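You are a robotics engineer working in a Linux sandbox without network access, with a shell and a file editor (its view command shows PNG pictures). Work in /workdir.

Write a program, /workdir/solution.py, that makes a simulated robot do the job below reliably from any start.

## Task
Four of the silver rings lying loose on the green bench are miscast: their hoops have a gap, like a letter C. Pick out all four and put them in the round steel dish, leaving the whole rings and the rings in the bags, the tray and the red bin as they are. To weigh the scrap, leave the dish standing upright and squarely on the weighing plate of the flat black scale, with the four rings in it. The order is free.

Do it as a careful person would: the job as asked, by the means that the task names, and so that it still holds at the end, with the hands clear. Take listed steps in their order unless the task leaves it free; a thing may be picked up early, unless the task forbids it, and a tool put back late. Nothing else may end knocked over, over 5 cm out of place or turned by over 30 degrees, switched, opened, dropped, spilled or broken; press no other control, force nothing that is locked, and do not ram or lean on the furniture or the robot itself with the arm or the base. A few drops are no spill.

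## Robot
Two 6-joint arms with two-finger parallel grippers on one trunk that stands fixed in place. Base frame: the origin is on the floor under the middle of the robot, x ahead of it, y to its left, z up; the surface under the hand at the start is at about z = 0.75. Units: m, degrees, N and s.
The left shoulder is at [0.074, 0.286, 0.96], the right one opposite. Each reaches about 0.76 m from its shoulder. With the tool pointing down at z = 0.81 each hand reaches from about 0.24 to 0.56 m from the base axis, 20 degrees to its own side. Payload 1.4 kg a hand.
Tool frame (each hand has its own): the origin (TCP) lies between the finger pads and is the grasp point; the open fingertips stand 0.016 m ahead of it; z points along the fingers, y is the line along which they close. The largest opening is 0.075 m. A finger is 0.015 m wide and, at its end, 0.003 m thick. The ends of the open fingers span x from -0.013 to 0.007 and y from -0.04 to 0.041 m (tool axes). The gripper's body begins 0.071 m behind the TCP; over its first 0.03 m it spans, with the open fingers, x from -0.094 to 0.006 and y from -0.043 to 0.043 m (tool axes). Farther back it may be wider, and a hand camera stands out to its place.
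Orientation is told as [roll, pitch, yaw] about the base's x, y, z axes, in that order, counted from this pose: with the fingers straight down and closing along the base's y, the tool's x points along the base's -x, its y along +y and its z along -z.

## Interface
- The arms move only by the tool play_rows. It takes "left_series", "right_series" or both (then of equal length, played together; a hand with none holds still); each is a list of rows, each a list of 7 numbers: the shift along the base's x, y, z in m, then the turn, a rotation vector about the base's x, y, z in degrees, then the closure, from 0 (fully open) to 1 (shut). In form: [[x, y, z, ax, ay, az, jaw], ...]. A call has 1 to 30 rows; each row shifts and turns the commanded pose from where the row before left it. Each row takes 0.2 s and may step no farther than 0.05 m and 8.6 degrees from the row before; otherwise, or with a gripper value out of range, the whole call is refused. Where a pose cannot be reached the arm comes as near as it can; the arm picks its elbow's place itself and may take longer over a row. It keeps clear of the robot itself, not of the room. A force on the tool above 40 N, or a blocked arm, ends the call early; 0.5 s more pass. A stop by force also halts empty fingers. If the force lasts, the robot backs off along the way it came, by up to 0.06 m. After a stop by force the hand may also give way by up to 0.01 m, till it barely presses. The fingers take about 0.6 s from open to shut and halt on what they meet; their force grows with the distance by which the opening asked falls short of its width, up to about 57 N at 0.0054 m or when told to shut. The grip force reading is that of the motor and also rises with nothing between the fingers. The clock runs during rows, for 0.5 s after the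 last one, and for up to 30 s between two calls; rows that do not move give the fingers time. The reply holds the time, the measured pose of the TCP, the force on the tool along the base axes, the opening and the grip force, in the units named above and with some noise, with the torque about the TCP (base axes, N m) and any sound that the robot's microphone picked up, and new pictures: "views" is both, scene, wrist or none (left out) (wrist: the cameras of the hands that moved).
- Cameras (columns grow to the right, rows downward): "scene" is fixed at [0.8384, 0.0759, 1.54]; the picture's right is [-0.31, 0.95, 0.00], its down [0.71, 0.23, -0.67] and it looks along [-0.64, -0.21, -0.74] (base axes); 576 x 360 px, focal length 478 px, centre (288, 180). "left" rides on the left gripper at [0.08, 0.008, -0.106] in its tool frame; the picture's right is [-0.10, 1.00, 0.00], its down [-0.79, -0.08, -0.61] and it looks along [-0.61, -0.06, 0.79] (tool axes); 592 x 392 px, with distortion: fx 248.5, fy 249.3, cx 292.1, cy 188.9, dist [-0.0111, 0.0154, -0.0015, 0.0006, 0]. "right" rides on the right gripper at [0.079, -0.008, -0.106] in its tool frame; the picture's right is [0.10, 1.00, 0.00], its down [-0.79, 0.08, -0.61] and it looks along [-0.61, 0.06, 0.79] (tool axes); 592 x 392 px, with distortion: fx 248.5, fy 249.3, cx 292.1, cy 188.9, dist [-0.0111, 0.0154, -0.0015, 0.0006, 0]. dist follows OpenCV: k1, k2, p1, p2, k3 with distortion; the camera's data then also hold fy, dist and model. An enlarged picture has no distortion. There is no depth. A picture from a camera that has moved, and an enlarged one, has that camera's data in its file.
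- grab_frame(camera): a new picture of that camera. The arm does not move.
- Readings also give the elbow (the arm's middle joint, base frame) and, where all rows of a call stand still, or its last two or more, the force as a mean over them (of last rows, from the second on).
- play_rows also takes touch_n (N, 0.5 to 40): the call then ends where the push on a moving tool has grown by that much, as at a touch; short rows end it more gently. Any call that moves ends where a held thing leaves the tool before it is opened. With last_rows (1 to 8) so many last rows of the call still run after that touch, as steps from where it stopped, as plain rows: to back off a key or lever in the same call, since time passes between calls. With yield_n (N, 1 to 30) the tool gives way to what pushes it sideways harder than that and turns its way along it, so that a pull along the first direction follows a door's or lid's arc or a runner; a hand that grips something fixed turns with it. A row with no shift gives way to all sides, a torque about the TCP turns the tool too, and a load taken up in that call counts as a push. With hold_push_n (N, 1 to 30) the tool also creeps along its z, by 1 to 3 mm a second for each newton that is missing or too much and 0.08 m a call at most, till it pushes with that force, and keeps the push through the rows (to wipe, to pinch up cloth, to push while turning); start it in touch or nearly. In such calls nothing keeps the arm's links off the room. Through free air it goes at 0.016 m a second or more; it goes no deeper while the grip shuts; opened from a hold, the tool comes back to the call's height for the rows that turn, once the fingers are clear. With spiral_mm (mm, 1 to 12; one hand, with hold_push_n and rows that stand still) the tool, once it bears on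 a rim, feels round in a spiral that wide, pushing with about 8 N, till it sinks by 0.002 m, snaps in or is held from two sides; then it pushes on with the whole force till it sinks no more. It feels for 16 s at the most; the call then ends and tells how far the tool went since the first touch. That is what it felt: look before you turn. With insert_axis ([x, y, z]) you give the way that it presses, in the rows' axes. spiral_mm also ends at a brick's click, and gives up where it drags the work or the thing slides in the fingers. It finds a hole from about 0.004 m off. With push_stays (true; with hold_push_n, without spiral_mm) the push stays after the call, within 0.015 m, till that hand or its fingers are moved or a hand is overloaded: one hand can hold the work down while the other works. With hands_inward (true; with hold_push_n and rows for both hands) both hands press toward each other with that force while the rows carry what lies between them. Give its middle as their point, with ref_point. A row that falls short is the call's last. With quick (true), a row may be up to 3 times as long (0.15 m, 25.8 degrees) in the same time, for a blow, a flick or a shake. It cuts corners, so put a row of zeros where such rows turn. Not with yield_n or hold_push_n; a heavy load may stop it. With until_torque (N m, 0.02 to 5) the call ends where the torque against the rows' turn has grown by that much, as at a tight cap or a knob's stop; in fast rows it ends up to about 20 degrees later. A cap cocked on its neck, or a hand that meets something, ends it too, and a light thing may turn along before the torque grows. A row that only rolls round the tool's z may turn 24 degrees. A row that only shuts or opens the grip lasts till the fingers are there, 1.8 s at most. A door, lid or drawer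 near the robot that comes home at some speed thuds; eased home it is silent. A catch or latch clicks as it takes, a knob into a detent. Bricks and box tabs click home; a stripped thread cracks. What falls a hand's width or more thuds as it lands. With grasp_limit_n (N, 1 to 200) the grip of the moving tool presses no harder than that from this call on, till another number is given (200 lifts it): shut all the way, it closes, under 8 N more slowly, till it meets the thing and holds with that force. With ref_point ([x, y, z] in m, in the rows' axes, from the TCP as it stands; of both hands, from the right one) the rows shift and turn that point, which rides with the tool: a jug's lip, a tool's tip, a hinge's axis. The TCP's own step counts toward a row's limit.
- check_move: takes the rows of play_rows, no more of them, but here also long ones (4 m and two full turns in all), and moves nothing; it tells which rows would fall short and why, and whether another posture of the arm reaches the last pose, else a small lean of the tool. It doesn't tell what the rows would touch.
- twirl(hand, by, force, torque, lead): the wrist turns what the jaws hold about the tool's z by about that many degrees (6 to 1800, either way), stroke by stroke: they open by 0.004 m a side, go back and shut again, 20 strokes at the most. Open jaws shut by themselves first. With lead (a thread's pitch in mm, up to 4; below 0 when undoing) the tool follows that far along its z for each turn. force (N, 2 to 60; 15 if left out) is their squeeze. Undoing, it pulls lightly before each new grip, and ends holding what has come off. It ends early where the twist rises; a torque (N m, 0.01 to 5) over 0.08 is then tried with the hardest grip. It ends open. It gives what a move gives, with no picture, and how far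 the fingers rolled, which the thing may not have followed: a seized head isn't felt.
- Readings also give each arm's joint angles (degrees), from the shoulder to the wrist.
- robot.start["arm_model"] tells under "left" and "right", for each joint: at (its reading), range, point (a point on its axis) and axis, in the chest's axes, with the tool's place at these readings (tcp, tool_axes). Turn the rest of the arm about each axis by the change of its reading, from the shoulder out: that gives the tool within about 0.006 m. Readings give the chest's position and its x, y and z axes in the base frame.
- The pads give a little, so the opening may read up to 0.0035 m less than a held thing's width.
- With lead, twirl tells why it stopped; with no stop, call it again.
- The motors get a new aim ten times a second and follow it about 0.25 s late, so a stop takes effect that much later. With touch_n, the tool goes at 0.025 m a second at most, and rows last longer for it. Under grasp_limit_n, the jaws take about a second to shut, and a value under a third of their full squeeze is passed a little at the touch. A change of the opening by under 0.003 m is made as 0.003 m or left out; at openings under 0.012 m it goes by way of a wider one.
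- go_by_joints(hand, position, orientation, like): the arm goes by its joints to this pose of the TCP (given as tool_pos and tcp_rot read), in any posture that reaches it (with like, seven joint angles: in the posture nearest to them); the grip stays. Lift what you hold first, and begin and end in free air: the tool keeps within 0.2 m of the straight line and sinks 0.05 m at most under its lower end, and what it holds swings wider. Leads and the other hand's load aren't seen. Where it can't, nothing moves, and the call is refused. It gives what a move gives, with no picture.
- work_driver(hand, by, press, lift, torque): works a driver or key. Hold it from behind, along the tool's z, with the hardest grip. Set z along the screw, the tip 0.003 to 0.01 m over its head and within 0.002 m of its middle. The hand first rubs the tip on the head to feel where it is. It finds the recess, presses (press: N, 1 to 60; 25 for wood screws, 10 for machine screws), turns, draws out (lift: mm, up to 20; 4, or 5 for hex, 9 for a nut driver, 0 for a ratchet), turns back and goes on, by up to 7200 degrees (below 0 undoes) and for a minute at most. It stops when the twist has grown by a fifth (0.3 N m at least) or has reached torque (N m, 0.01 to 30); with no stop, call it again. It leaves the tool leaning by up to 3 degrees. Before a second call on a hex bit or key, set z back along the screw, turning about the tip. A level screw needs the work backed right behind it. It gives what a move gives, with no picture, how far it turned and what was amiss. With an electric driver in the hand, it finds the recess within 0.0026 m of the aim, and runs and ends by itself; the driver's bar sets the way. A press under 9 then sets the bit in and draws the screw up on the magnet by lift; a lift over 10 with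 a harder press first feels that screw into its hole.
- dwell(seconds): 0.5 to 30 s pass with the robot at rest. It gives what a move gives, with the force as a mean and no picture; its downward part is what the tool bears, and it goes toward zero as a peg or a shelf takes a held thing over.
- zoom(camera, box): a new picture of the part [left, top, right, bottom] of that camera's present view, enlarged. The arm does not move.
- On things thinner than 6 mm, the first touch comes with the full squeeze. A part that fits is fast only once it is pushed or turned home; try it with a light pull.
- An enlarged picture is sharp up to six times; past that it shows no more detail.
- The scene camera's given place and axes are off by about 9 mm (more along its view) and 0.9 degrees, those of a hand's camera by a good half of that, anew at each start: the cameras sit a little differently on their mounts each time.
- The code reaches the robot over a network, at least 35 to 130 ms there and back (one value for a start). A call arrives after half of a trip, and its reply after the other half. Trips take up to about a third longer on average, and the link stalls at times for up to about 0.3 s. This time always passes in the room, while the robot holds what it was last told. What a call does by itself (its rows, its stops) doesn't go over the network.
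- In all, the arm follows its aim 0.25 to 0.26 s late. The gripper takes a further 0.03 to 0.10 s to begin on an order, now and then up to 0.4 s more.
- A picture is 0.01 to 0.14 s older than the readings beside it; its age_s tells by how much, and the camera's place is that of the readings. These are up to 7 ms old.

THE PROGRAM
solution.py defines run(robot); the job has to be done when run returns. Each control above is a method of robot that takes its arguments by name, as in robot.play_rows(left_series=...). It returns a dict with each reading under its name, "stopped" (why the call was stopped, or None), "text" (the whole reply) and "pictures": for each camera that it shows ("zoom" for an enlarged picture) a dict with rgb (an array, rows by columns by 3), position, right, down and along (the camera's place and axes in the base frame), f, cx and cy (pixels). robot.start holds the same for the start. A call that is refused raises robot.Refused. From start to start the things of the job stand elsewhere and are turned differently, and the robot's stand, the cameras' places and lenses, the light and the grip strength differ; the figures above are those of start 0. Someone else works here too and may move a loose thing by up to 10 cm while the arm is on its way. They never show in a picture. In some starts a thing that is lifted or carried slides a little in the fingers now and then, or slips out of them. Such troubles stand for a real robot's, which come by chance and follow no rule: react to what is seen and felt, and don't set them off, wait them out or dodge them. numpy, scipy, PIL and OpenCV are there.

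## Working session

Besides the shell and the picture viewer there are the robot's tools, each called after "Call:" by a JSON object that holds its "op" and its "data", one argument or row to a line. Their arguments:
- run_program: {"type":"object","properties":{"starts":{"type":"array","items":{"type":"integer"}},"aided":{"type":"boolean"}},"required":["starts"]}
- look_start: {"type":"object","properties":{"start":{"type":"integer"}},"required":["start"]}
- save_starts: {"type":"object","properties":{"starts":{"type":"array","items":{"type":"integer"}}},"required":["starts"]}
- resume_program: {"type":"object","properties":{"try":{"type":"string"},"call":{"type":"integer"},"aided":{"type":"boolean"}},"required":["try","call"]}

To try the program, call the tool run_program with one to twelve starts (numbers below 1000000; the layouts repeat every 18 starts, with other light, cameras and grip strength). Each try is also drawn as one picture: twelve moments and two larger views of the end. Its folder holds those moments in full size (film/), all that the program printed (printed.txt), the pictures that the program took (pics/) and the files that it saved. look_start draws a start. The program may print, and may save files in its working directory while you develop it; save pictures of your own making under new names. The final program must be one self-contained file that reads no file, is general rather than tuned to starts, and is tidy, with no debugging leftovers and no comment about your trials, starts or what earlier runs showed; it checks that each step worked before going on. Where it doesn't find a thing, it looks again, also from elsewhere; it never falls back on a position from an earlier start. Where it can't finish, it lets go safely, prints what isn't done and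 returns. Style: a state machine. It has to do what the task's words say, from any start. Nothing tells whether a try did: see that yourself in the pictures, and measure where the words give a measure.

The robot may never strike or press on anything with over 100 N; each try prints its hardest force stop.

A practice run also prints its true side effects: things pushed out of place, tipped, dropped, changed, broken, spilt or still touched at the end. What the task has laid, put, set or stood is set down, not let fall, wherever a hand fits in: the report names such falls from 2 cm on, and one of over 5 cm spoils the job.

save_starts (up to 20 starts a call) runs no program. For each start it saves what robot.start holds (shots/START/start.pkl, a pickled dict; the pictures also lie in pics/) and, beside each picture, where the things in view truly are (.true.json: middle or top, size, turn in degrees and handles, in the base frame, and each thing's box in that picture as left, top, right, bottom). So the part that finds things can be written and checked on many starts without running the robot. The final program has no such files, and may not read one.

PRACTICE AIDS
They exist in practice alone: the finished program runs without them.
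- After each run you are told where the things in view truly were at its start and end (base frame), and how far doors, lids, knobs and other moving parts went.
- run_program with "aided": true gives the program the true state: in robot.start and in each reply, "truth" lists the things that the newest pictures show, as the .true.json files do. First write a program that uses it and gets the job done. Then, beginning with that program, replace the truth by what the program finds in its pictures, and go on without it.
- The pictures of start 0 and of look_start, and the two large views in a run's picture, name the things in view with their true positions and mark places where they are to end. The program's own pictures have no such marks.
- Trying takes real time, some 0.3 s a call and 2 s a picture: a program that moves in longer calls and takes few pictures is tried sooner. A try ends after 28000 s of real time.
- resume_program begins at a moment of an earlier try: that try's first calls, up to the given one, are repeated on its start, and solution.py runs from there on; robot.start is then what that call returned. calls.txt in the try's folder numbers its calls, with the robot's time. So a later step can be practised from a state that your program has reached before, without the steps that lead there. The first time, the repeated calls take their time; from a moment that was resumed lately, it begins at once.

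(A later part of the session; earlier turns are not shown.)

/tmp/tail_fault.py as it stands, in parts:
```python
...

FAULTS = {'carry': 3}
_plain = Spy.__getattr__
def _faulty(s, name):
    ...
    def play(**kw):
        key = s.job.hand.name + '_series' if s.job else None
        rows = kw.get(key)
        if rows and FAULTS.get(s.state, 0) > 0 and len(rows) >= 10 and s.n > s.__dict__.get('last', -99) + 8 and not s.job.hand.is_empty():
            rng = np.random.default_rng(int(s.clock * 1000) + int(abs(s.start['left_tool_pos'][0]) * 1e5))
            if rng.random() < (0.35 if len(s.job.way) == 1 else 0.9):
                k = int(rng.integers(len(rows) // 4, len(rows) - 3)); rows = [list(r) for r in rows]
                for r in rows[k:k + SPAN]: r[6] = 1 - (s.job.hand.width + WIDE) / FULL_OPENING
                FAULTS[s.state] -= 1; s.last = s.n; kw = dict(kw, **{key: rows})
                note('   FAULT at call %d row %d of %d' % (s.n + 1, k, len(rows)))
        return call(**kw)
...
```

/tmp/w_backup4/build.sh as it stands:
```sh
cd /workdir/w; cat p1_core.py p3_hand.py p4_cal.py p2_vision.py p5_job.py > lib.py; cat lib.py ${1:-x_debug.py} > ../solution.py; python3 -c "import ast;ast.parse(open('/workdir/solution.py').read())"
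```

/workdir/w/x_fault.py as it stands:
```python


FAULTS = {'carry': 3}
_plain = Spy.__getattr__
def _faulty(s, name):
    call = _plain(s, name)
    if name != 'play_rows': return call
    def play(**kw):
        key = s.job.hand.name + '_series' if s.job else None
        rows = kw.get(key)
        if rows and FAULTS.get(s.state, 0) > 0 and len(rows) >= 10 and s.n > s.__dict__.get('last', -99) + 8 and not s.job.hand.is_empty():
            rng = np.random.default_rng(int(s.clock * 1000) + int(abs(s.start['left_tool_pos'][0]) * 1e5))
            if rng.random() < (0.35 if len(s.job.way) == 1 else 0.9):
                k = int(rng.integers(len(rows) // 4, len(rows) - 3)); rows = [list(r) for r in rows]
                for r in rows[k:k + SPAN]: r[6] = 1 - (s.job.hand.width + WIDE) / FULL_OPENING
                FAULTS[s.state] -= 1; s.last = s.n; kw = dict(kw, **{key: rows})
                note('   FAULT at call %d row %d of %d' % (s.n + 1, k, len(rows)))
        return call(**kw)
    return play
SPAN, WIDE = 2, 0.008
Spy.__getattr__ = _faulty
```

Call:
{"op": "run_program", "data": {
  "starts": [200,201,202]
}}

```text
start 200: the program ran to its end; ended at 678 s after 305 calls; force stops 0; side effects: miscast open ring was let fall 3 cm into its place; picture: runs/017_start200/film.png
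truly, at the start (base frame, m): miscast open ring middle [0.365, -0.176, 0.754], turned -20.0 degrees; steel weighing dish middle [0.528, -0.175, 0.771], turned -94.0 degrees; miscast open ring middle [0.379, 0.001, 0.754], turned 177.0 degrees; miscast open ring middle [0.41, -0.089, 0.754], turned -177.0 degrees; miscast open ring middle [0.263, 0.124, 0.754], turned -44.0 degrees; bench scale pan top [0.462, 0.13, 0.768], turned 90.0 degrees; slim ring middle [0.39, -0.249, 0.752], turned 90.0 degrees; bench scale middle [0.48, 0.13, 0.759], turned 90.0 degrees; small signet ring middle [0.568, -0.383, 0.755], turned -38.0 degrees; slim ring middle [0.556, -0.411, 0.752], turned 112.0 degrees; small signet ring middle [0.598, -0.365, 0.753], turned 124.0 degrees; small signet ring middle [0.597, -0.373, 0.762], turned -27.0 degrees; small signet ring middle [0.593, -0.391, 0.756], turned -161.0 degrees; small signet ring middle [0.584, -0.407, 0.763], turned -82.0 degrees; small signet ring middle [0.583, -0.412, 0.76], turned -111.0 degrees; small signet ring middle [0.608, -0.373, 0.756], turned 107.0 degrees
truly, at the end (base frame, m): miscast open ring middle [0.449, 0.108, 0.786], turned 90.0 degrees; steel weighing dish middle [0.462, 0.131, 0.789], turned -59.0 degrees; miscast open ring middle [0.488, 0.122, 0.786], turned -43.0 degrees; miscast open ring middle [0.478, 0.159, 0.786], turned -132.0 degrees; miscast open ring middle [0.416, 0.151, 0.786], turned -145.0 degrees; bench scale pan top [0.462, 0.13, 0.768], turned 90.0 degrees; slim ring middle [0.39, -0.249, 0.752], turned 90.0 degrees; inspection lamp cord middle [0.35, 0.545, 0.754]; ring sizing stick middle [0.49, 0.53, 0.851], turned 90.0 degrees; slim ring middle [0.556, -0.411, 0.752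], turned 112.0 degrees; faceted band ring middle [0.549, 0.309, 0.757], turned -83.0 degrees; faceted band ring middle [0.551, 0.371, 0.753], turned 24.0 degrees; faceted band ring middle [0.558, 0.357, 0.761], turned 4.0 degrees; faceted band ring middle [0.557, 0.34, 0.759], turned -65.0 degrees; faceted band ring middle [0.555, 0.34, 0.753], turned -109.0 degrees; small signet ring middle [0.558, -0.453, 0.753], turned 109.0 degrees
truly, parts that move: bench scale tare button slides from 0 (shut) to 2 (open) mm: -0 at the start, -0 to -0 on the way, -0 at the end; lower lamp arm turns from -25 (shut) to 15 (open) degrees: -0 at the start, -0 to -0 on the way, -0 at the end; upper lamp arm turns from -35 (shut) to 25 (open) degrees: -0 at the start, -0 to -0 on the way, -0 at the end
carry: nothing is in the fingers
carry: nothing is in the fingers
carry: nothing is in the fingers
map sur siz gri shi set siz cou ins app pin CAR rec sur siz cou ins ins app pin CAR rec sur siz cou ins app pin CAR rec sur siz cou R R ins R siz cou ins ins ins ins ins ins ins ins ins ins ins ins ins ins ins ins siz cou ins ins siz cou fin | 305 calls 678 s

start 201: the program ran to its end; ended at 596 s after 253 calls; force stops 0; side effects: none; picture: runs/017_start201/film.png
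truly, at the start (base frame, m): miscast open ring middle [0.316, -0.164, 0.754], turned 126.0 degrees; steel weighing dish middle [0.469, -0.205, 0.771], turned 150.0 degrees; miscast open ring middle [0.216, -0.045, 0.754], turned 92.0 degrees; miscast open ring middle [0.286, 0.108, 0.754], turned -84.0 degrees; miscast open ring middle [0.198, 0.006, 0.754], turned 108.0 degrees; bench scale pan top [0.412, 0.13, 0.768], turned 90.0 degrees; bench scale middle [0.43, 0.13, 0.759], turned 90.0 degrees; slim ring middle [0.34, -0.249, 0.752], turned 90.0 degrees; bench scale tare button middle [0.516, 0.185, 0.769], slid to -0.0 (shut 0.0, open 0.002); faceted band ring middle [0.514, 0.261, 0.759], turned -20.0 degrees; faceted band ring middle [0.499, 0.309, 0.757], turned -83.0 degrees; small signet ring middle [0.586, 0.076, 0.753], turned -45.0 degrees; faceted band ring middle [0.521, 0.297, 0.767], turned -58.0 degrees; faceted band ring middle [0.507, 0.302, 0.756], turned -31.0 degrees; faceted band ring middle [0.523, 0.291, 0.763], turned 12.0 degrees; faceted band ring middle [0.532, 0.28, 0.759], turned -42.0 degrees
truly, at the end (base frame, m): miscast open ring middle [0.402, 0.156, 0.786], turned 163.0 degrees; steel weighing dish middle [0.412, 0.129, 0.789], turned -171.0 degrees; miscast open ring middle [0.383, 0.123, 0.791], turned 53.0 degrees; miscast open ring middle [0.428, 0.165, 0.786], turned -76.0 degrees; miscast open ring middle [0.412, 0.104, 0.786], turned 78.0 degrees; bench scale pan top [0.412, 0.13, 0.768], turned 90.0 degrees; slim ring middle [0.34, -0.249, 0.752], turned 90.0 degrees; inspection lamp cord middle [0.3, 0.545, 0.754]; ring sizing stick middle [0.44, 0.53, 0.851], turned 90.0 degrees; faceted band ring middle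 [0.499, 0.309, 0.757], turned -83.0 degrees; faceted band ring middle [0.508, 0.357, 0.761], turned 4.0 degrees; faceted band ring middle [0.501, 0.371, 0.753], turned 24.0 degrees; faceted band ring middle [0.507, 0.34, 0.759], turned -65.0 degrees; faceted band ring middle [0.505, 0.34, 0.753], turned -109.0 degrees; faceted band ring middle [0.507, 0.302, 0.756], turned -31.0 degrees; faceted band ring middle [0.515, 0.381, 0.759], turned -39.0 degrees
truly, parts that move: bench scale tare button slides from 0 (shut) to 2 (open) mm: -0 at the start, -0 to -0 on the way, -0 at the end
carry: nothing is in the fingers
carry: nothing is in the fingers
carry: nothing is in the fingers
map sur siz gri shi set siz cou ins app pin CAR rec sur siz cou ins app pin CAR rec sur siz cou ins app pin CAR rec sur siz cou R R R R siz cou fin | 253 calls 596 s

start 202: the program ran to its end; ended at 627 s after 252 calls; force stops 0; side effects: miscast open ring was let fall 5 cm into its place; picture: runs/017_start202/film.png
truly, at the start (base frame, m): miscast open ring middle [0.321, -0.037, 0.754], turned 151.0 degrees; steel weighing dish middle [0.465, -0.114, 0.771], turned -160.0 degrees; miscast open ring middle [0.254, -0.217, 0.754], turned 153.0 degrees; miscast open ring middle [0.307, -0.104, 0.754], turned -180.0 degrees; miscast open ring middle [0.205, 0.139, 0.754], turned 129.0 degrees; bench scale pan top [0.412, 0.08, 0.768], turned 90.0 degrees; slim ring middle [0.34, -0.299, 0.752], turned 90.0 degrees; bench scale middle [0.43, 0.08, 0.759], turned 90.0 degrees; bench scale tare button middle [0.516, 0.135, 0.769], slid to -0.0 (shut 0.0, open 0.002); faceted band ring middle [0.514, 0.211, 0.759], turned -20.0 degrees; faceted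 band ring middle [0.498, 0.259, 0.757], turned -83.0 degrees; faceted band ring middle [0.507, 0.252, 0.756], turned -31.0 degrees; faceted band ring middle [0.521, 0.247, 0.767], turned -58.0 degrees; faceted band ring middle [0.523, 0.241, 0.763], turned 12.0 degrees; faceted band ring middle [0.532, 0.23, 0.759], turned -42.0 degrees; faceted band ring middle [0.523, 0.255, 0.767], turned 132.0 degrees
truly, at the end (base frame, m): miscast open ring middle [0.404, 0.105, 0.786], turned -170.0 degrees; steel weighing dish middle [0.413, 0.078, 0.789], turned -138.0 degrees; miscast open ring middle [0.39, 0.06, 0.786], turned 127.0 degrees; miscast open ring middle [0.438, 0.067, 0.786], turned -111.0 degrees; miscast open ring middle [0.378, 0.073, 0.786], turned 123.0 degrees; bench scale pan top [0.412, 0.08, 0.768], turned 90.0 degrees; inspection lamp plug middle [0.187, 0.52, 0.812], turned 90.0 degrees; slim ring middle [0.34, -0.299, 0.752], turned 90.0 degrees; inspection lamp cord middle [0.3, 0.496, 0.754]; ring sizing stick middle [0.44, 0.48, 0.851], turned 90.0 degrees; faceted band ring middle [0.501, 0.321, 0.753], turned 24.0 degrees; faceted band ring middle [0.508, 0.308, 0.761], turned 4.0 degrees; faceted band ring middle [0.507, 0.29, 0.759], turned -65.0 degrees; faceted band ring middle [0.515, 0.331, 0.759], turned -39.0 degrees; faceted band ring middle [0.504, 0.29, 0.753], turned -109.0 degrees; faceted band ring middle [0.498, 0.259, 0.757], turned -83.0 degrees
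truly, parts that move: bench scale tare button slides from 0 (shut) to 2 (open) mm: -0 at the start, -0 to -0 on the way, -0 at the end; upper lamp arm turns from -35 (shut) to 25 (open) degrees: -0 at the start, -0 to -0 on the way, -0 at the end; lower lamp arm turns from -25 (shut) to 15 (open) degrees: -0 at the start, -0 to -0 on the way, -0 at the end
carry: nothing is in the fingers
carry: nothing is in the fingers
carry: nothing is in the fingers
map sur siz gri shi set siz cou ins app pin CAR rec sur siz cou R ins app pin CAR rec sur siz cou ins app pin CAR rec sur siz cou R R siz cou ins ins ins ins ins ins ins ins ins ins siz cou fin | 252 calls 627 s
```

```bash
cd /workdir/runs; cut -c1-200 017_start200/notes.txt | grep -v "^.*map_bench" | tail -62; echo; cut -c1-200 017_start202/notes.txt | tail -48
```

```text
   ! 77 inspect None ["right hand out of reach, approached as far as the arm can: row 18 (row 18: the arm would meet the robot's body; short by 0.006 m and 1.0 degrees)"]
   ! 78 inspect None ["right hand out of reach, approached as far as the arm can: row 2 (row 2: the arm would meet the robot's body; short by 0.011 m and 2.0 degrees)"]
80 193s inspect [ 165.1 -171. ] y2 r4.4 f0.29 [47 91  0  0] False
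84 202s inspect [259.8 118.9] y316 r8.3 f0.42 [39 94 -4 98] True
89 217s approach [258.7 119. ] y316 r8.3 f0.50 [ 43  92  -3 101] True
95 229s pinch w 17.2 lean 0 rel 0
   FAULT at call 96 row 6 of 14
96 carry RAISED nothing is in the fingers
98 235s recover 
113 275s survey dish [457.6 133.2 810.    0.    0.    0. ] 1.00 scale [476.6 132.7] 0.1 0.91 spots [[260, 118], [374, 0], [358, -175], [406, -87], [384, -250], [633, 73], [651, 97], [662, -86], [666, 
116 290s size_up off [-0.4  1.5  0. ] dish 0.79 scale 0.51
119 293s count dish [457.6 134.1 810. ] 0.79 scores [6]
123 305s inspect [258.  118.7] y316 r8.3 f0.45 [42 94 -3 98] True
127 315s approach [259.  119.5] y316 r8.3 f0.50 [ 43  92  -4 100] True
134 328s pinch w 17.2 lean 0 rel 0
   FAULT at call 136 row 23 of 30
137 carry RAISED nothing is in the fingers
139 344s recover 
154 383s survey dish [457.6 132.6 810.    0.    0.    0. ] 1.00 scale [476.  131.7] -0.1 0.93 spots [[359, -174], [375, 2], [384, -249], [407, -89], [634, 74], [655, 96], [662, -86], [677, -142], [676
157 397s size_up off [-0.4  1.4  0. ] dish 0.83 scale 0.51
160 400s count dish [457.2 133.3 810. ] 0.83 scores [81  1]
164 410s inspect [ 357.1 -176.5] y340 r9.4 f0.42 [42 91  0 87] True
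168 418s approach [ 358.5 -175. ] y340 r9.4 f0.47 [41 97 -5 98] True
174 431s pinch w 19.1 lean 0 rel 0
179 443s carry w 19.1 dish [458.  132.9 810. ] 0.98 lean 20
184 455s lay 
187 457s inspect [375.4   1.6] y176 r9.3 f0.40 [42 91  2 86] True
191 469s approach [376.4   0.7] y176 r9.3 f0.43 [41 90 -4 91] True
199 484s pinch w 19.1 lean 0 rel 0
205 503s carry w 19.1 dish [457.6 133.2 810. ] 0.89 lean 20
210 514s lay 
214 521s inspect [ 383.3 -253. ] y275 r8.6 f0.40 [42 82 86 94] False
217 526s inspect [406.7 -89. ] y183 r10.9 f0.42 [39 96  1 88] True
221 534s approach [407.2 -88.6] y183 r10.9 f0.44 [40 96 -1 98] True
229 550s pinch w 22.2 lean 0 rel -0
233 558s carry w 22.2 dish [458.2 133.2 810. ] 0.86 lean 35
238 572s lay 
240 578s size_up off [-0.4  1.6  0. ] dish 0.82 scale 0.49
243 581s count dish [457.6 132.9 810. ] 0.86 scores [86 82 82 75 41]
243 581s inspect [407.2 -88.6] y183 r10.9 f0.44 [40 96 -1 98] True
247 587s inspect [634.6  73.7] y304 r11.4 f0.30 [34 24 90 89] False
247 587s inspect [634.6  73.7] y304 r11.4 f0.30 [34 24 90 89] False
252 595s inspect [659.5 -90.1] y157 r10.9 f0.28 [31  3 20 95] False
257 602s inspect [685.4 -48.2] y36 r8.7 f0.31 [40 79 63 63] False
262 611s inspect [ 681.3 -148.2] y12 r10.6 f0.29 [30 73 90 94] False
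267 618s inspect [681.9 -99.6] y357 r9.6 f0.28 [30 74 46 84] False
272 624s inspect [688.5 -66.8] y87 r9.5 f0.28 [31 76 84 41] False
277 631s inspect [684.6  -5.1] y155 r7.3 f0.28 [29 -1 15 76] False
282 637s inspect [669.3  13.6] y59 r9.0 f0.29 [29 85 98 87] False
287 644s inspect [696.1 -83.8] y20 r11.1 f0.24 [25 56 89 48] False
292 651s inspect [ 715.8 -207. ] y55 r8.5 f0.32 [ 32  59 111  87] False
292 651s inspect [ 715.8 -207. ] y55 r8.5 f0.32 [ 32  59 111  87] False
292 651s inspect [ 715.8 -207. ] y55 r8.5 f0.32 [ 32  59 111  87] False
292 651s inspect [ 715.8 -207. ] y55 r8.5 f0.32 [ 32  59 111  87] False
292 651s inspect [ 715.8 -207. ] y55 r8.5 f0.32 [ 32  59 111  87] False
295 659s size_up off [-0.3  1.5  0. ] dish 0.79 scale 0.50
298 662s count dish [457.7 132.6 810. ] 0.83 scores [85 83 83 75 41]
298 662s inspect [ 715.8 -207. ] y55 r8.5 f0.32 [ 32  59 111  87] False
298 662s inspect [ 715.8 -207. ] y55 r8.5 f0.32 [ 32  59 111  87] False
300 665s size_up off [-0.3  1.3  0. ] dish 0.83 scale 0.50
303 668s count dish [457.8 132.  810. ] 0.81 scores [86 83 83 75 41]
305 678s finish 

79 206s inspect [ 247.7 -220.5] y152 r9.3 f0.40 [48 94  2 84] True
83 216s approach [ 246.2 -219.1] y152 r9.3 f0.42 [45 98  0 87] True
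88 228s pinch w 19.2 lean 9 rel 0
93 242s carry w 19.0 dish [404.7  78.2 810. ] 0.89 lean 0
98 253s lay 
101 254s inspect [268.4  91.9] y124 r8.2 f0.43 [46 91 -2 92] True
106 269s approach [270.1  91.2] y124 r8.2 f0.44 [52 93 -2 92] True
110 278s pinch w 17.1 lean 0 rel 0
   FAULT at call 113 row 10 of 17
113 carry RAISED nothing is in the fingers
114 288s recover 
130 330s survey dish [406.3  77.6 810.    0.    0.    0. ] 1.00 scale [423.4  79.4] 0.0 1.00 spots [[313, -40], [301, -105], [505, 210], [333, -300], [580, 22], [596, 46]] mount [ 0.8  3.4 -9.8]
133 345s size_up off [ 1.2 -1.3  0. ] dish 0.84 scale 0.54
136 350s count dish [405.5  77.7 810. ] 0.84 scores [90 56 13]
140 359s inspect [ 300.6 -107. ] y180 r10.8 f0.40 [46 94  0 82] True
144 367s approach [ 300.8 -105.9] y180 r10.8 f0.44 [45 90 -6 92] True
150 380s pinch w 22.1 lean 0 rel 0
   FAULT at call 151 row 7 of 16
151 carry RAISED nothing is in the fingers
152 385s recover 
167 422s survey dish [406.2  77.2 810.    0.    0.    0. ] 1.00 scale [423.5  79.1] 0.1 1.00 spots [[304, -97], [314, -39], [506, 208], [333, -301], [577, 22], [596, 46]] mount [  1.1   3.9 -10.3]
170 437s size_up off [ 1.2 -1.2  0. ] dish 0.86 scale 0.56
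173 442s count dish [405.8  77.3 810. ] 0.82 scores [90 56 13]
176 448s inspect [ 302.9 -107.7] y181 r10.8 f0.38 [49 93 -1 85] True
180 459s approach [ 300.8 -107.3] y181 r10.8 f0.44 [45 88 -5 92] True
186 472s pinch w 22.4 lean 0 rel 0
191 485s carry w 22.3 dish [405.9  77.1 810. ] 0.81 lean 10
196 495s lay 
199 500s inspect [315.1 -40.4] y151 r9.3 f0.39 [45 96  0 87] True
203 510s approach [314.1 -38.4] y151 r9.3 f0.42 [45 97  0 91] True
211 526s pinch w 19.5 lean 9 rel -20
215 537s carry w 19.5 dish [405.5  77.3 810. ] 0.97 lean 10
219 545s lay 
221 549s size_up off [ 1.2 -1.8  0. ] dish 0.71 scale 0.82
225 562s count dish [405.9  77.6 810. ] 0.90 scores [90 86 83 57 21]
229 572s inspect [ 331.5 -304.7] y258 r8.6 f0.38 [45 83 92 94] False
233 582s inspect [509.2 210.8] y264 r8.5 f0.20 [35 23 33 22] False STANDING [509.  211.4] y-94
237 587s inspect [466.6 156.5] y157 r7.7 f0.07 [45 88  0  0] False
240 591s inspect [580.  23.] y291 r11.4 f0.34 [38 75 97 91] False
244 604s inspect [594.5  47.3] y293 r10.8 f0.33 [36 72 96 87] False
244 604s inspect [594.5  47.3] y293 r10.8 f0.33 [36 72 96 87] False
244 604s inspect [594.5  47.3] y293 r10.8 f0.33 [36 72 96 87] False
244 604s inspect [594.5  47.3] y293 r10.8 f0.33 [36 72 96 87] False
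244 604s inspect [594.5  47.3] y293 r10.8 f0.33 [36 72 96 87] False
244 604s inspect [594.5  47.3] y293 r10.8 f0.33 [36 72 96 87] False
247 612s size_up off [ 1.3 -1.3  0. ] dish 0.83 scale 0.54
250 616s count dish [405.8  77.6 810. ] 0.86 scores [90 87 83 58 17]
252 627s finish 
```

```bash
cd /workdir/w; cat x_debug.py x_fault.py | sed "s/FAULTS = {'carry': 3}/FAULTS = {'shift_dish': 2}/; s/0.35 if len/0.15 if len/" > /tmp/tail_fault.py; sh build.sh /tmp/tail_fault.py; grep -n "FAULTS =" ../solution.py
```

```text
1250:FAULTS = {'shift_dish': 2}
```

Call:
{"op": "run_program", "data": {
  "starts": [203,205,206]
}}

```text
start 203: the program ran to its end; ended at 320 s after 137 calls; force stops 0; side effects: none; picture: runs/018_start203/film.png
truly, at the start (base frame, m): miscast open ring middle [0.422, -0.219, 0.754], turned -60.0 degrees; steel weighing dish middle [0.513, -0.057, 0.771], turned 84.0 degrees; miscast open ring middle [0.274, -0.052, 0.754], turned -51.0 degrees; miscast open ring middle [0.298, 0.045, 0.754], turned 72.0 degrees; miscast open ring middle [0.176, 0.114, 0.754], turned -21.0 degrees; bench scale pan top [0.462, 0.13, 0.768], turned 90.0 degrees; bench scale middle [0.48, 0.13, 0.759], turned 90.0 degrees; slim ring middle [0.39, -0.249, 0.752], turned 90.0 degrees; bench scale tare button middle [0.566, 0.185, 0.769], slid to -0.0 (shut 0.0, open 0.002); faceted band ring middle [0.564, 0.261, 0.759], turned -20.0 degrees; faceted band ring middle [0.548, 0.309, 0.757], turned -83.0 degrees; faceted band ring middle [0.557, 0.302, 0.756], turned -31.0 degrees; faceted band ring middle [0.571, 0.297, 0.767], turned -58.0 degrees; faceted band ring middle [0.573, 0.291, 0.763], turned 12.0 degrees; faceted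 band ring middle [0.573, 0.305, 0.767], turned 132.0 degrees; faceted band ring middle [0.582, 0.28, 0.759], turned -42.0 degrees
truly, at the end (base frame, m): miscast open ring middle [0.505, 0.152, 0.791], turned -119.0 degrees; steel weighing dish middle [0.462, 0.128, 0.789], turned 105.0 degrees; miscast open ring middle [0.452, 0.153, 0.786], turned -43.0 degrees; miscast open ring middle [0.479, 0.108, 0.786], turned 134.0 degrees; miscast open ring middle [0.442, 0.121, 0.786], turned -15.0 degrees; bench scale pan top [0.462, 0.13, 0.768], turned 90.0 degrees; inspection lamp plug middle [0.237, 0.57, 0.812], turned 90.0 degrees; slim ring middle [0.39, -0.249, 0.752], turned 90.0 degrees; inspection lamp cord middle [0.35, 0.546, 0.754]; ring sizing stick middle [0.49, 0.53, 0.851], turned 90.0 degrees; faceted band ring middle [0.548, 0.309, 0.757], turned -83.0 degrees; faceted band ring middle [0.558, 0.358, 0.761], turned 4.0 degrees; faceted band ring middle [0.557, 0.34, 0.759], turned -65.0 degrees; faceted band ring middle [0.554, 0.34, 0.753], turned -109.0 degrees; lower lamp arm middle [0.265, 0.753, 0.973], turned to -0.0 degrees (shut -25.0, open 15.0); slim ring middle [0.556, -0.411, 0.752], turned 112.0 degrees
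truly, parts that move: bench scale tare button slides from 0 (shut) to 2 (open) mm: -0 at the start, -0 to -0 on the way, -0 at the end; lower lamp arm turns from -25 (shut) to 15 (open) degrees: -0 at the start, -0 to -0 on the way, -0 at the end; upper lamp arm turns from -35 (shut) to 25 (open) degrees: -0 at the start, -0 to -0 on the way, -0 at the end
map sur siz gri shi set siz cou R R R ins R siz cou fin | 137 calls 320 s

start 205: the program ran to its end; ended at 368 s after 156 calls; force stops 0; side effects: none; picture: runs/018_start205/film.png
truly, at the start (base frame, m): miscast open ring middle [0.446, -0.124, 0.754], turned 126.0 degrees; steel weighing dish middle [0.558, -0.014, 0.771], turned -177.0 degrees; miscast open ring middle [0.45, -0.058, 0.754], turned 144.0 degrees; miscast open ring middle [0.44, 0.067, 0.754], turned -121.0 degrees; miscast open ring middle [0.235, 0.074, 0.754], turned 57.0 degrees; bench scale pan top [0.512, 0.18, 0.768], turned 90.0 degrees; bench scale middle [0.53, 0.18, 0.759], turned 90.0 degrees; domed ring middle [0.288, -0.674, 0.758], turned 90.0 degrees; small signet ring middle [0.382, -0.673, 0.757], turned 90.0 degrees; domed ring middle [0.247, -0.698, 0.758], turned -133.0 degrees; bench scale tare button middle [0.616, 0.235, 0.769], slid to -0.0 (shut 0.0, open 0.002); faceted band ring middle [0.614, 0.311, 0.759], turned -20.0 degrees; faceted band ring middle [0.435, -0.698, 0.757], turned -133.0 degrees; faceted band ring middle [0.598, 0.359, 0.757], turned -83.0 degrees; faceted band ring middle [0.476, -0.675, 0.757], turned 90.0 degrees; ribbed ring middle [0.291, -0.756, 0.758], turned 4.0 degrees
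truly, at the end (base frame, m): miscast open ring middle [0.546, 0.169, 0.786], turned -109.0 degrees; steel weighing dish middle [0.514, 0.177, 0.789], turned -149.0 degrees; miscast open ring middle [0.531, 0.204, 0.786], turned -32.0 degrees; miscast open ring middle [0.495, 0.199, 0.786], turned -178.0 degrees; miscast open ring middle [0.497, 0.155, 0.786], turned 48.0 degrees; bench scale pan top [0.512, 0.18, 0.768], turned 90.0 degrees; inspection lamp plug middle [0.287, 0.62, 0.812], turned 90.0 degrees; slim ring middle [0.44, -0.199, 0.752], turned 90.0 degrees; inspection lamp cord middle [0.4, 0.596, 0.754]; domed ring middle [0.288, -0.674, 0.758], turned 90.0 degrees; small signet ring middle [0.382, -0.673, 0.757], turned 90.0 degrees; domed ring middle [0.247, -0.698, 0.758], turned -133.0 degrees; bench scale middle [0.53, 0.18, 0.759], turned 90.0 degrees; ring sizing stick middle [0.54, 0.58, 0.851], turned 90.0 degrees; slim ring middle [0.606, -0.361, 0.752], turned 112.0 degrees; faceted band ring middle [0.598, 0.359, 0.757], turned -83.0 degrees
truly, parts that move: bench scale tare button slides from 0 (shut) to 2 (open) mm: -0 at the start, -0 to -0 on the way, -0 at the end
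map sur siz gri shi set siz cou ins R ins R ins R R siz cou fin | 156 calls 368 s

start 206: the program ran to its end; ended at 401 s after 188 calls; force stops 0; side effects: none; picture: runs/018_start206/film.png
truly, at the start (base frame, m): miscast open ring middle [0.306, -0.029, 0.754], turned 5.0 degrees; steel weighing dish middle [0.528, -0.098, 0.771], turned 23.0 degrees; miscast open ring middle [0.287, -0.107, 0.754], turned 111.0 degrees; miscast open ring middle [0.383, -0.015, 0.754], turned -157.0 degrees; miscast open ring middle [0.249, 0.03, 0.754], turned -45.0 degrees; bench scale pan top [0.462, 0.13, 0.768], turned 90.0 degrees; slim ring middle [0.39, -0.249, 0.752], turned 90.0 degrees; bench scale middle [0.48, 0.13, 0.759], turned 90.0 degrees; bench scale tare button middle [0.566, 0.185, 0.769], slid to -0.0 (shut 0.0, open 0.002); faceted band ring middle [0.564, 0.261, 0.759], turned -20.0 degrees; faceted band ring middle [0.549, 0.309, 0.757], turned -83.0 degrees; faceted band ring middle [0.557, 0.302, 0.756], turned -31.0 degrees; small signet ring middle [0.568, -0.383, 0.755], turned -38.0 degrees; faceted band ring middle [0.571, 0.297, 0.767], turned -58.0 degrees; small signet ring middle [0.636, 0.076, 0.753], turned -45.0 degrees; faceted band ring middle [0.573, 0.291, 0.763], turned 12.0 degrees
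truly, at the end (base frame, m): miscast open ring middle [0.468, 0.109, 0.786], turned 108.0 degrees; steel weighing dish middle [0.456, 0.131, 0.789], turned 55.0 degrees; miscast open ring middle [0.444, 0.159, 0.786], turned 140.0 degrees; miscast open ring middle [0.49, 0.15, 0.786], turned -137.0 degrees; miscast open ring middle [0.433, 0.118, 0.786], turned -42.0 degrees; bench scale pan top [0.462, 0.13, 0.768], turned 90.0 degrees; slim ring middle [0.39, -0.249, 0.752], turned 90.0 degrees; inspection lamp cord middle [0.35, 0.545, 0.754]; ring sizing stick middle [0.49, 0.53, 0.851], turned 90.0 degrees; slim ring middle [0.556, -0.411, 0.752], turned 112.0 degrees; faceted band ring middle [0.549, 0.309, 0.757], turned -83.0 degrees; faceted band ring middle [0.551, 0.371, 0.753], turned 24.0 degrees; faceted band ring middle [0.557, 0.34, 0.759], turned -65.0 degrees; faceted band ring middle [0.555, 0.34, 0.753], turned -109.0 degrees; small signet ring middle [0.568, -0.383, 0.755], turned -38.0 degrees; small signet ring middle [0.558, -0.453, 0.753], turned 109.0 degrees
truly, parts that move: bench scale tare button slides from 0 (shut) to 2 (open) mm: -0 at the start, -0 to -0 on the way, -0 at the end; upper lamp arm turns from -35 (shut) to 25 (open) degrees: -0 at the start, -0 to -0 on the way, -0 at the end
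map sur siz gri shi set siz gri shi set siz gri shi set siz cou R R R ins R siz cou fin | 188 calls 401 s
```

```bash
cd /workdir/runs; for s in 203 205 206; do echo == $s; cut -c1-190 018_start$s/notes.txt | grep -v "inspect\|approach\|lay\|map_b" | head -24; done
```

```text
== 203
18 45s survey dish [514.3 -51.3 792.    0.    0.    0. ] 1.00 scale [481.7 136.8] 0.1 1.00 spots [[274, -47], [298, 52], [176, 120], [390, -239], [423, -216]] mount [-7.9  0.4 -3.8]
21 59s size_up off [  50.  -185.8  -18. ] dish 1.00 scale 0.68
28 73s grip_dish w 4.4 dish [518.  -55.3 792. ] 0.59 lean 17
   FAULT at call 31 row 9 of 22
32 86s shift_dish 
36 94s set_down 
38 98s size_up off [ 0.  -1.2  0. ] dish 0.86 scale 0.54
41 101s count dish [464.5 133.4 810. ] 0.94 scores [13]
55 134s pinch w 17.3 lean 25 rel 20
59 143s carry w 17.3 dish [466.  128.4 810. ] 0.97 lean 20
74 176s pinch w 19.4 lean 0 rel 0
79 188s carry w 19.4 dish [462.5 132.  810. ] 0.91 lean 20
98 226s pinch w 22.1 lean 0 rel 0
103 239s carry w 22.1 dish [466.5 128.8 810. ] 0.72 lean 20
122 278s pinch w 19.4 lean 0 rel 10
126 289s carry w 19.0 dish [464.  129.9 810. ] 0.88 lean 35
132 307s size_up off [ 0.2 -1.2  0. ] dish 0.83 scale 0.56
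135 310s count dish [464.4 130.7 810. ] 0.90 scores [80 80 77 59 33]
137 320s finish 
== 205
18 44s survey dish [551.7  -9.6 792.    0.    0.    0. ] 1.00 scale [523.3 185.3] -0.1 1.00 spots [[210, -124], [228, 82], [438, -119], [442, -52], [431, -197], [432, 72], [435, 270], [606, 
21 58s size_up off [  44.8 -193.2  -18. ] dish 1.00 scale 0.61
28 71s grip_dish w 5.2 dish [553.7 -13.8 792. ] 0.62 lean 17
33 86s shift_dish 
37 96s set_down 
39 98s size_up off [ 0.9 -2.9  0. ] dish 0.71 scale 0.45
42 102s count dish [508.7 179.7 810. ] 0.73 scores [26]
60 140s pinch w 17.2 lean 9 rel 0
64 151s carry w 17.2 dish [508.6 178.6 810. ] 0.87 lean 35
86 198s pinch w 22.1 lean 17 rel 20
92 211s carry w 22.1 dish [507.7 178.6 810. ] 0.90 lean 42
115 258s pinch w 19.0 lean 0 rel 0
120 274s carry w 19.0 dish [507.3 178.3 810. ] 0.96 lean 42
137 314s pinch w 19.2 lean 0 rel -10
144 338s carry w 19.2 dish [506.8 177.9 810. ] 0.90 lean 42
151 356s size_up off [ 2.4 -3.5  0. ] dish 0.70 scale 0.71
154 359s count dish [508.7 177.1 810. ] 0.66 scores [88 85 82 73 41]
156 368s finish 
== 206
18 44s survey dish [ 517.6 -104.2  792.     0.     0.     0. ] 1.00 scale [472.7 126.1] -0.5 0.99 spots [[238, 31], [296, -30], [275, -111], [373, -18], [491, 214], [377, -255], [625, 66], [
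21 58s size_up off [  72.4 -229.3  -18. ] dish 1.00 scale 0.68
30 74s grip_dish w 5.0 dish [523.4 -99.6 792. ] 0.41 lean 17
   FAULT at call 32 row 23 of 28
37 91s shift_dish 
41 102s set_down 
44 106s size_up off [-10.6  -8.9   0. ] dish 0.90 scale 0.47
55 123s grip_dish w 4.8 dish [445.  119.2 810. ] 0.57 lean 17
60 132s shift_dish 
64 142s set_down 
66 144s size_up off [-5.3  0.5  0. ] dish 0.83 scale 0.52
75 158s grip_dish w 3.8 dish [451.8 127.7 810. ] 0.56 lean 17
79 166s shift_dish 
83 175s set_down 
85 178s size_up off [-6.6  0.9  0. ] dish 0.82 scale 0.51
88 181s count dish [448.4 128.5 810. ] 0.81 scores [14]
100 210s pinch w 17.0 lean 9 rel 0
104 220s carry w 17.0 dish [451.9 125.7 810. ] 0.80 lean 10
122 259s pinch w 19.2 lean 0 rel 0
127 272s carry w 19.2 dish [451.2 129.3 810. ] 0.92 lean 20
144 303s pinch w 19.2 lean 0 rel 0
149 317s carry w 19.2 dish [448.7 128.  810. ] 0.98 lean 20
172 363s pinch w 22.1 lean 9 rel 0
176 371s carry w 22.1 dish [449.4 126.5 810. ] 0.92 lean 35
```

```bash
cd /workdir/w; cat lv.py | head -50; python3 lv.py 018_start206 moves 44 86
```

```text
import pickle,sys,glob
from lib import *
from mont import grid
np.set_printoptions(precision=1,suppress=True,linewidth=200)
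class Rb: pass
def load(run):
    d=pickle.load(open(sorted(glob.glob(f'/workdir/runs/{run}/log.pkl'))[-1],'rb'));rb=Rb();rb.start=d['start']
    h=Hand(rb,'right');h.other=Hand(rb,'left')
    return d['log'],h
def pic(e): return list(e['reply']['pictures'].values())[0]
def pics(log): return [e for e in log if e['call'] in('grab_frame','zoom')]
def idx(log,e): return [i for i,x in enumerate(log) if x is e][0]
def state_after(log,e): return [x for x in log[idx(log,e):] if x['call']=='state'][0]
def view(e,h,log):
    if e.get('hand')=='left': h=h.other
    v=View(pic(e));h.error=e['error']
    later=[x for x in log if x.get('n',0)>e['n'] and x.get('hand')==e.get('hand')]
    if later and e['state']!='survey': h.error=later[0]['error']
    if e['state']=='survey': h.error=([x for x in later if x['state']!='survey']+[e])[0]['error']
    if e['kw']['camera']=='scene':
        v.pose=state_after(log,e)['scene'];return v
    if e['call']=='grab_frame': v.hide(carry_points(v.read@np.linalg.inv(h.mount),gripper_points(e['width'])[:-4]))
    return h.place(v,e['joints'])
def truth(log,e,name):
    for x in log[:idx(log,e)+1][::-1]:
        for t in x.get('reply',{}).get('truth',None) or []:
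            if t['name']==name: return t
if __name__=='__main__':
    log,h=load(sys.argv[1]);P=pics(log)
    if len(sys.argv)>2 and sys.argv[2]=='moves':
        a,b=int(sys.argv[3]),int(sys.argv[4])
        for e in log:
            if a<=e.get('n',-1)<=b and e['call']=='play_rows':
                k=h.other if e.get('hand')=='left' else h
                r=e['reply'];k.error=e['error'];k.note(r);p=k.pose
                print(e['n'],e['state'],len(e['kw'].get(k.name+'_series',[])),'pos',p[:3,3]*1e3,'low %.1f'%(lowest(p,k.width)*1e3),'q-c',k.joints-e['command'],'F',np.array(r[k.name+'_ft_force']),'w %.1f g %.0f'%(k.width*1e3,r[k.name+'_grip_force']),r['stopped'] or '')
    else:
        if len(sys.argv)>2: ns=eval(sys.argv[2]);P=[e for e in P if e['n'] in ns]
        cols=int(sys.argv[3]) if len(sys.argv)>3 else 3
        grid([pic(e)['rgb'] for e in P],'/workdir/w/a.png',cols,min(1,3/cols),['%d %s'%(e['n'],e['state']) for e in P])
45 grip_dish 11 pos [387.   48.2 855.2] low 834.6 q-c [-0.1 -0.7  0.1 -0.  -0.2 -0.1] F [1.1 0.2 1.6] w 29.5 g 0 
46 grip_dish 4 pos [390.1  52.2 842.9] low 822.4 q-c [ 0.1 -0.8  0.5  0.1 -0.1  0.2] F [-2.6 -5.   0.8] w 29.5 g 0 
48 grip_dish 4 pos [391.2  53.1 829.6] low 809.2 q-c [-0.1 -0.8  1.   0.  -0.2 -0.1] F [-3.  -4.4  0.5] w 29.5 g 0 
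49 grip_dish 2 pos [393.6  56.  832.1] low 811.6 q-c [-0.1 -0.8  0.9 -0.7 -0.2  0.4] F [-2.9 -3.2  1.3] w 29.5 g 0 
50 grip_dish 6 pos [399.5  63.1 810. ] low 789.4 q-c [-0.  -0.8  0.6  0.2 -0.1  0. ] F [-2.8 -3.   1.2] w 29.5 g 0 
51 grip_dish 3 pos [399.7  62.3 807.1] low 786.5 q-c [-0.1 -0.6 -0.2 -0.  -0.2 -0. ] F [0.1 1.  0.8] w 29.5 g 0 
52 grip_dish 3 pos [397.   60.4 806.1] low 785.6 q-c [-0.1  0.6 -0.2 -0.1 -0.2 -0. ] F [ 3.7  4.3 -1.3] w 29.5 g 0 
53 grip_dish 2 pos [398.9  59.6 806.4] low 785.9 q-c [-0.   0.7 -0.1  0.6 -0.  -0.2] F [ 0.9  3.  -1.3] w 29.5 g 0 
54 grip_dish 2 pos [398.4  61.5 806.6] low 786.1 q-c [-0.2  0.8 -0.1  0.6  0.  -0.4] F [ 0.8  0.8 -0.5] w 29.5 g 0 
55 grip_dish 3 pos [402.1  64.5 809.7] low 792.8 q-c [-0.3  0.7 -0.3 -0.2  0.2 -0.2] F [ 0.  -0.3  0. ] w 4.8 g 56 
56 shift_dish 15 pos [401.   62.6 825.3] low 808.4 q-c [ 0.   2.2  1.4  1.6 -0.6  0.4] F [-0.4 -0.9 -5.6] w 4.8 g 56 
57 shift_dish 2 pos [399.6  61.9 827. ] low 810.1 q-c [ 0.   2.3  1.3  1.5 -0.5  0. ] F [ 0.3  1.1 -5.5] w 4.8 g 56 
58 shift_dish 8 pos [409.1  72.1 831.2] low 814.3 q-c [ 0.2  0.6  1.1  2.  -0.5  0.5] F [-3.3 -5.4 -2.4] w 4.8 g 56 
59 shift_dish 3 pos [409.3  72.  829.9] low 813.0 q-c [ 0.4  0.4  0.5  2.4 -0.3  0.7] F [ 0.1  0.4 -1.2] w 4.8 g 55 
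60 shift_dish 2 pos [410.3  68.8 828.2] low 811.3 q-c [ 0.1  0.4  0.4  2.3 -0.4  0.6] F [-1.2 -1.7 -0.9] w 4.8 g 56 
61 set_down 13 pos [410.2  71.7 812.2] low 795.3 q-c [ 0.1  0.1 -0.1  3.  -0.4  0.1] F [-0.2 -1.1 -0.2] w 4.8 g 56 
62 set_down 11 pos [410.4  70.9 809.3] low 792.4 q-c [ 0.  -0.9 -0.6 -0.2  0.2  0.1] F [-2.3 -3.3  1.9] w 4.8 g 56 
63 set_down 3 pos [410.   71.2 809.2] low 790.5 q-c [ 0.1 -0.9 -0.6 -0.2  0.2  0.1] F [-1.9 -2.2  2.3] w 16.8 g 0 
64 set_down 6 pos [400.   59.8 850.3] low 831.7 q-c [ 0.2  1.5 -0.9 -0.3  0.4  0.2] F [ 3.1  4.4 -0.1] w 16.8 g 0 
65 size_up 11 pos [ 421.1   41.9 1015.2] low 986.2 q-c [ 0.4  0.7  0.7 -0.7  0.4  0.6] F [-0.6 -0.5 -2.4] w 74.9 g 0 
67 grip_dish 10 pos [394.4  59.7 856.8] low 836.1 q-c [ 0.  -0.5 -0.7  0.3  0.2 -0.1] F [-0.2  0.2  1.9] w 30.5 g 0 
68 grip_dish 4 pos [396.5  60.9 842.1] low 821.4 q-c [ 0.2 -0.8 -0.   0.1  0.2  0.1] F [-0.6 -1.4  0.9] w 30.5 g 0 
70 grip_dish 4 pos [399.5  62.5 831.3] low 810.8 q-c [ 0.2 -0.6  0.5  0.4  0.2  0.1] F [-2.5 -4.4  0.6] w 30.5 g 0 
71 grip_dish 6 pos [407.   70.9 807.3] low 786.6 q-c [ 0.1 -0.3 -0.1  0.3  0.2  0.1] F [-3.9 -4.3  1.4] w 30.5 g 0 
72 grip_dish 3 pos [404.   70.2 805. ] low 784.4 q-c [ 0.1  1.  -0.6  0.1  0.3 -0.1] F [ 3.2  3.2 -1.3] w 30.5 g 0 
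73 grip_dish 2 pos [404.6  68.3 805. ] low 784.5 q-c [ 0.3  1.2  0.  -0.   0.4  0.3] F [-0.3 -0.3 -2.2] w 30.5 g 0 
74 grip_dish 2 pos [405.8  70.5 807.1] low 786.4 q-c [ 0.   1.3 -0.3  0.5  0.2 -0.1] F [ 0.   0.6 -2.3] w 30.5 g 0 
75 grip_dish 3 pos [408.5  72.8 809.9] low 793.2 q-c [-0.1  1.  -0.3 -0.3  0.2 -0.1] F [1.1 0.  0. ] w 3.8 g 56 
76 shift_dish 15 pos [408.7  73.2 829.2] low 812.5 q-c [-0.1  2.3  1.   1.3 -0.8  0.5] F [ 2.3  3.2 -4.1] w 3.8 g 56 
77 shift_dish 4 pos [404.2  68.5 827.1] low 810.3 q-c [-0.   1.2  0.6  2.1 -0.6  0.2] F [ 1.3  1.2 -2.5] w 3.8 g 56 
78 shift_dish 4 pos [409.4  68.6 829.9] low 813.2 q-c [ 0.2  0.5  1.2  1.9 -0.6  0.2] F [-4.5 -4.3 -2.1] w 3.8 g 56 
79 shift_dish 2 pos [409.9  70.7 827.8] low 811.0 q-c [ 0.2  0.7  1.   2.4 -0.6  0.1] F [-2.  -3.3 -2.2] w 3.8 g 56 
80 set_down 12 pos [411.   71.6 812.6] low 795.9 q-c [ 0.3  0.2  0.   2.9 -0.6  0.5] F [-1.8 -2.6 -0.2] w 3.8 g 56 
81 set_down 12 pos [410.7  71.4 810.1] low 793.4 q-c [ 0.2 -0.9 -0.5 -0.2  0.1  0.2] F [-2.4 -2.5  2. ] w 3.8 g 56 
82 set_down 3 pos [409.2  70.  806.2] low 787.7 q-c [ 0.3 -0.5 -0.5  0.   0.1  0.2] F [-2.6 -2.1  1.4] w 15.8 g 0 
83 set_down 7 pos [397.9  58.1 851.3] low 832.9 q-c [ 0.2  1.2 -0.6 -0.4  0.2  0. ] F [ 3.8  3.7 -0.7] w 15.8 g 0 
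84 size_up 11 pos [ 422.8   42.8 1015. ] low 986.1 q-c [ 0.3  1.   0.1 -0.4  0.2  0.4] F [-0.9 -0.7 -1.5] w 74.9 g 0 
86 count 6 pos [400.8  78.  979.7] low 950.8 q-c [ 0.1  0.2 -1.6  1.  -0.2  0.2] F [4.  3.2 3.2] w 74.9 g 0 
```

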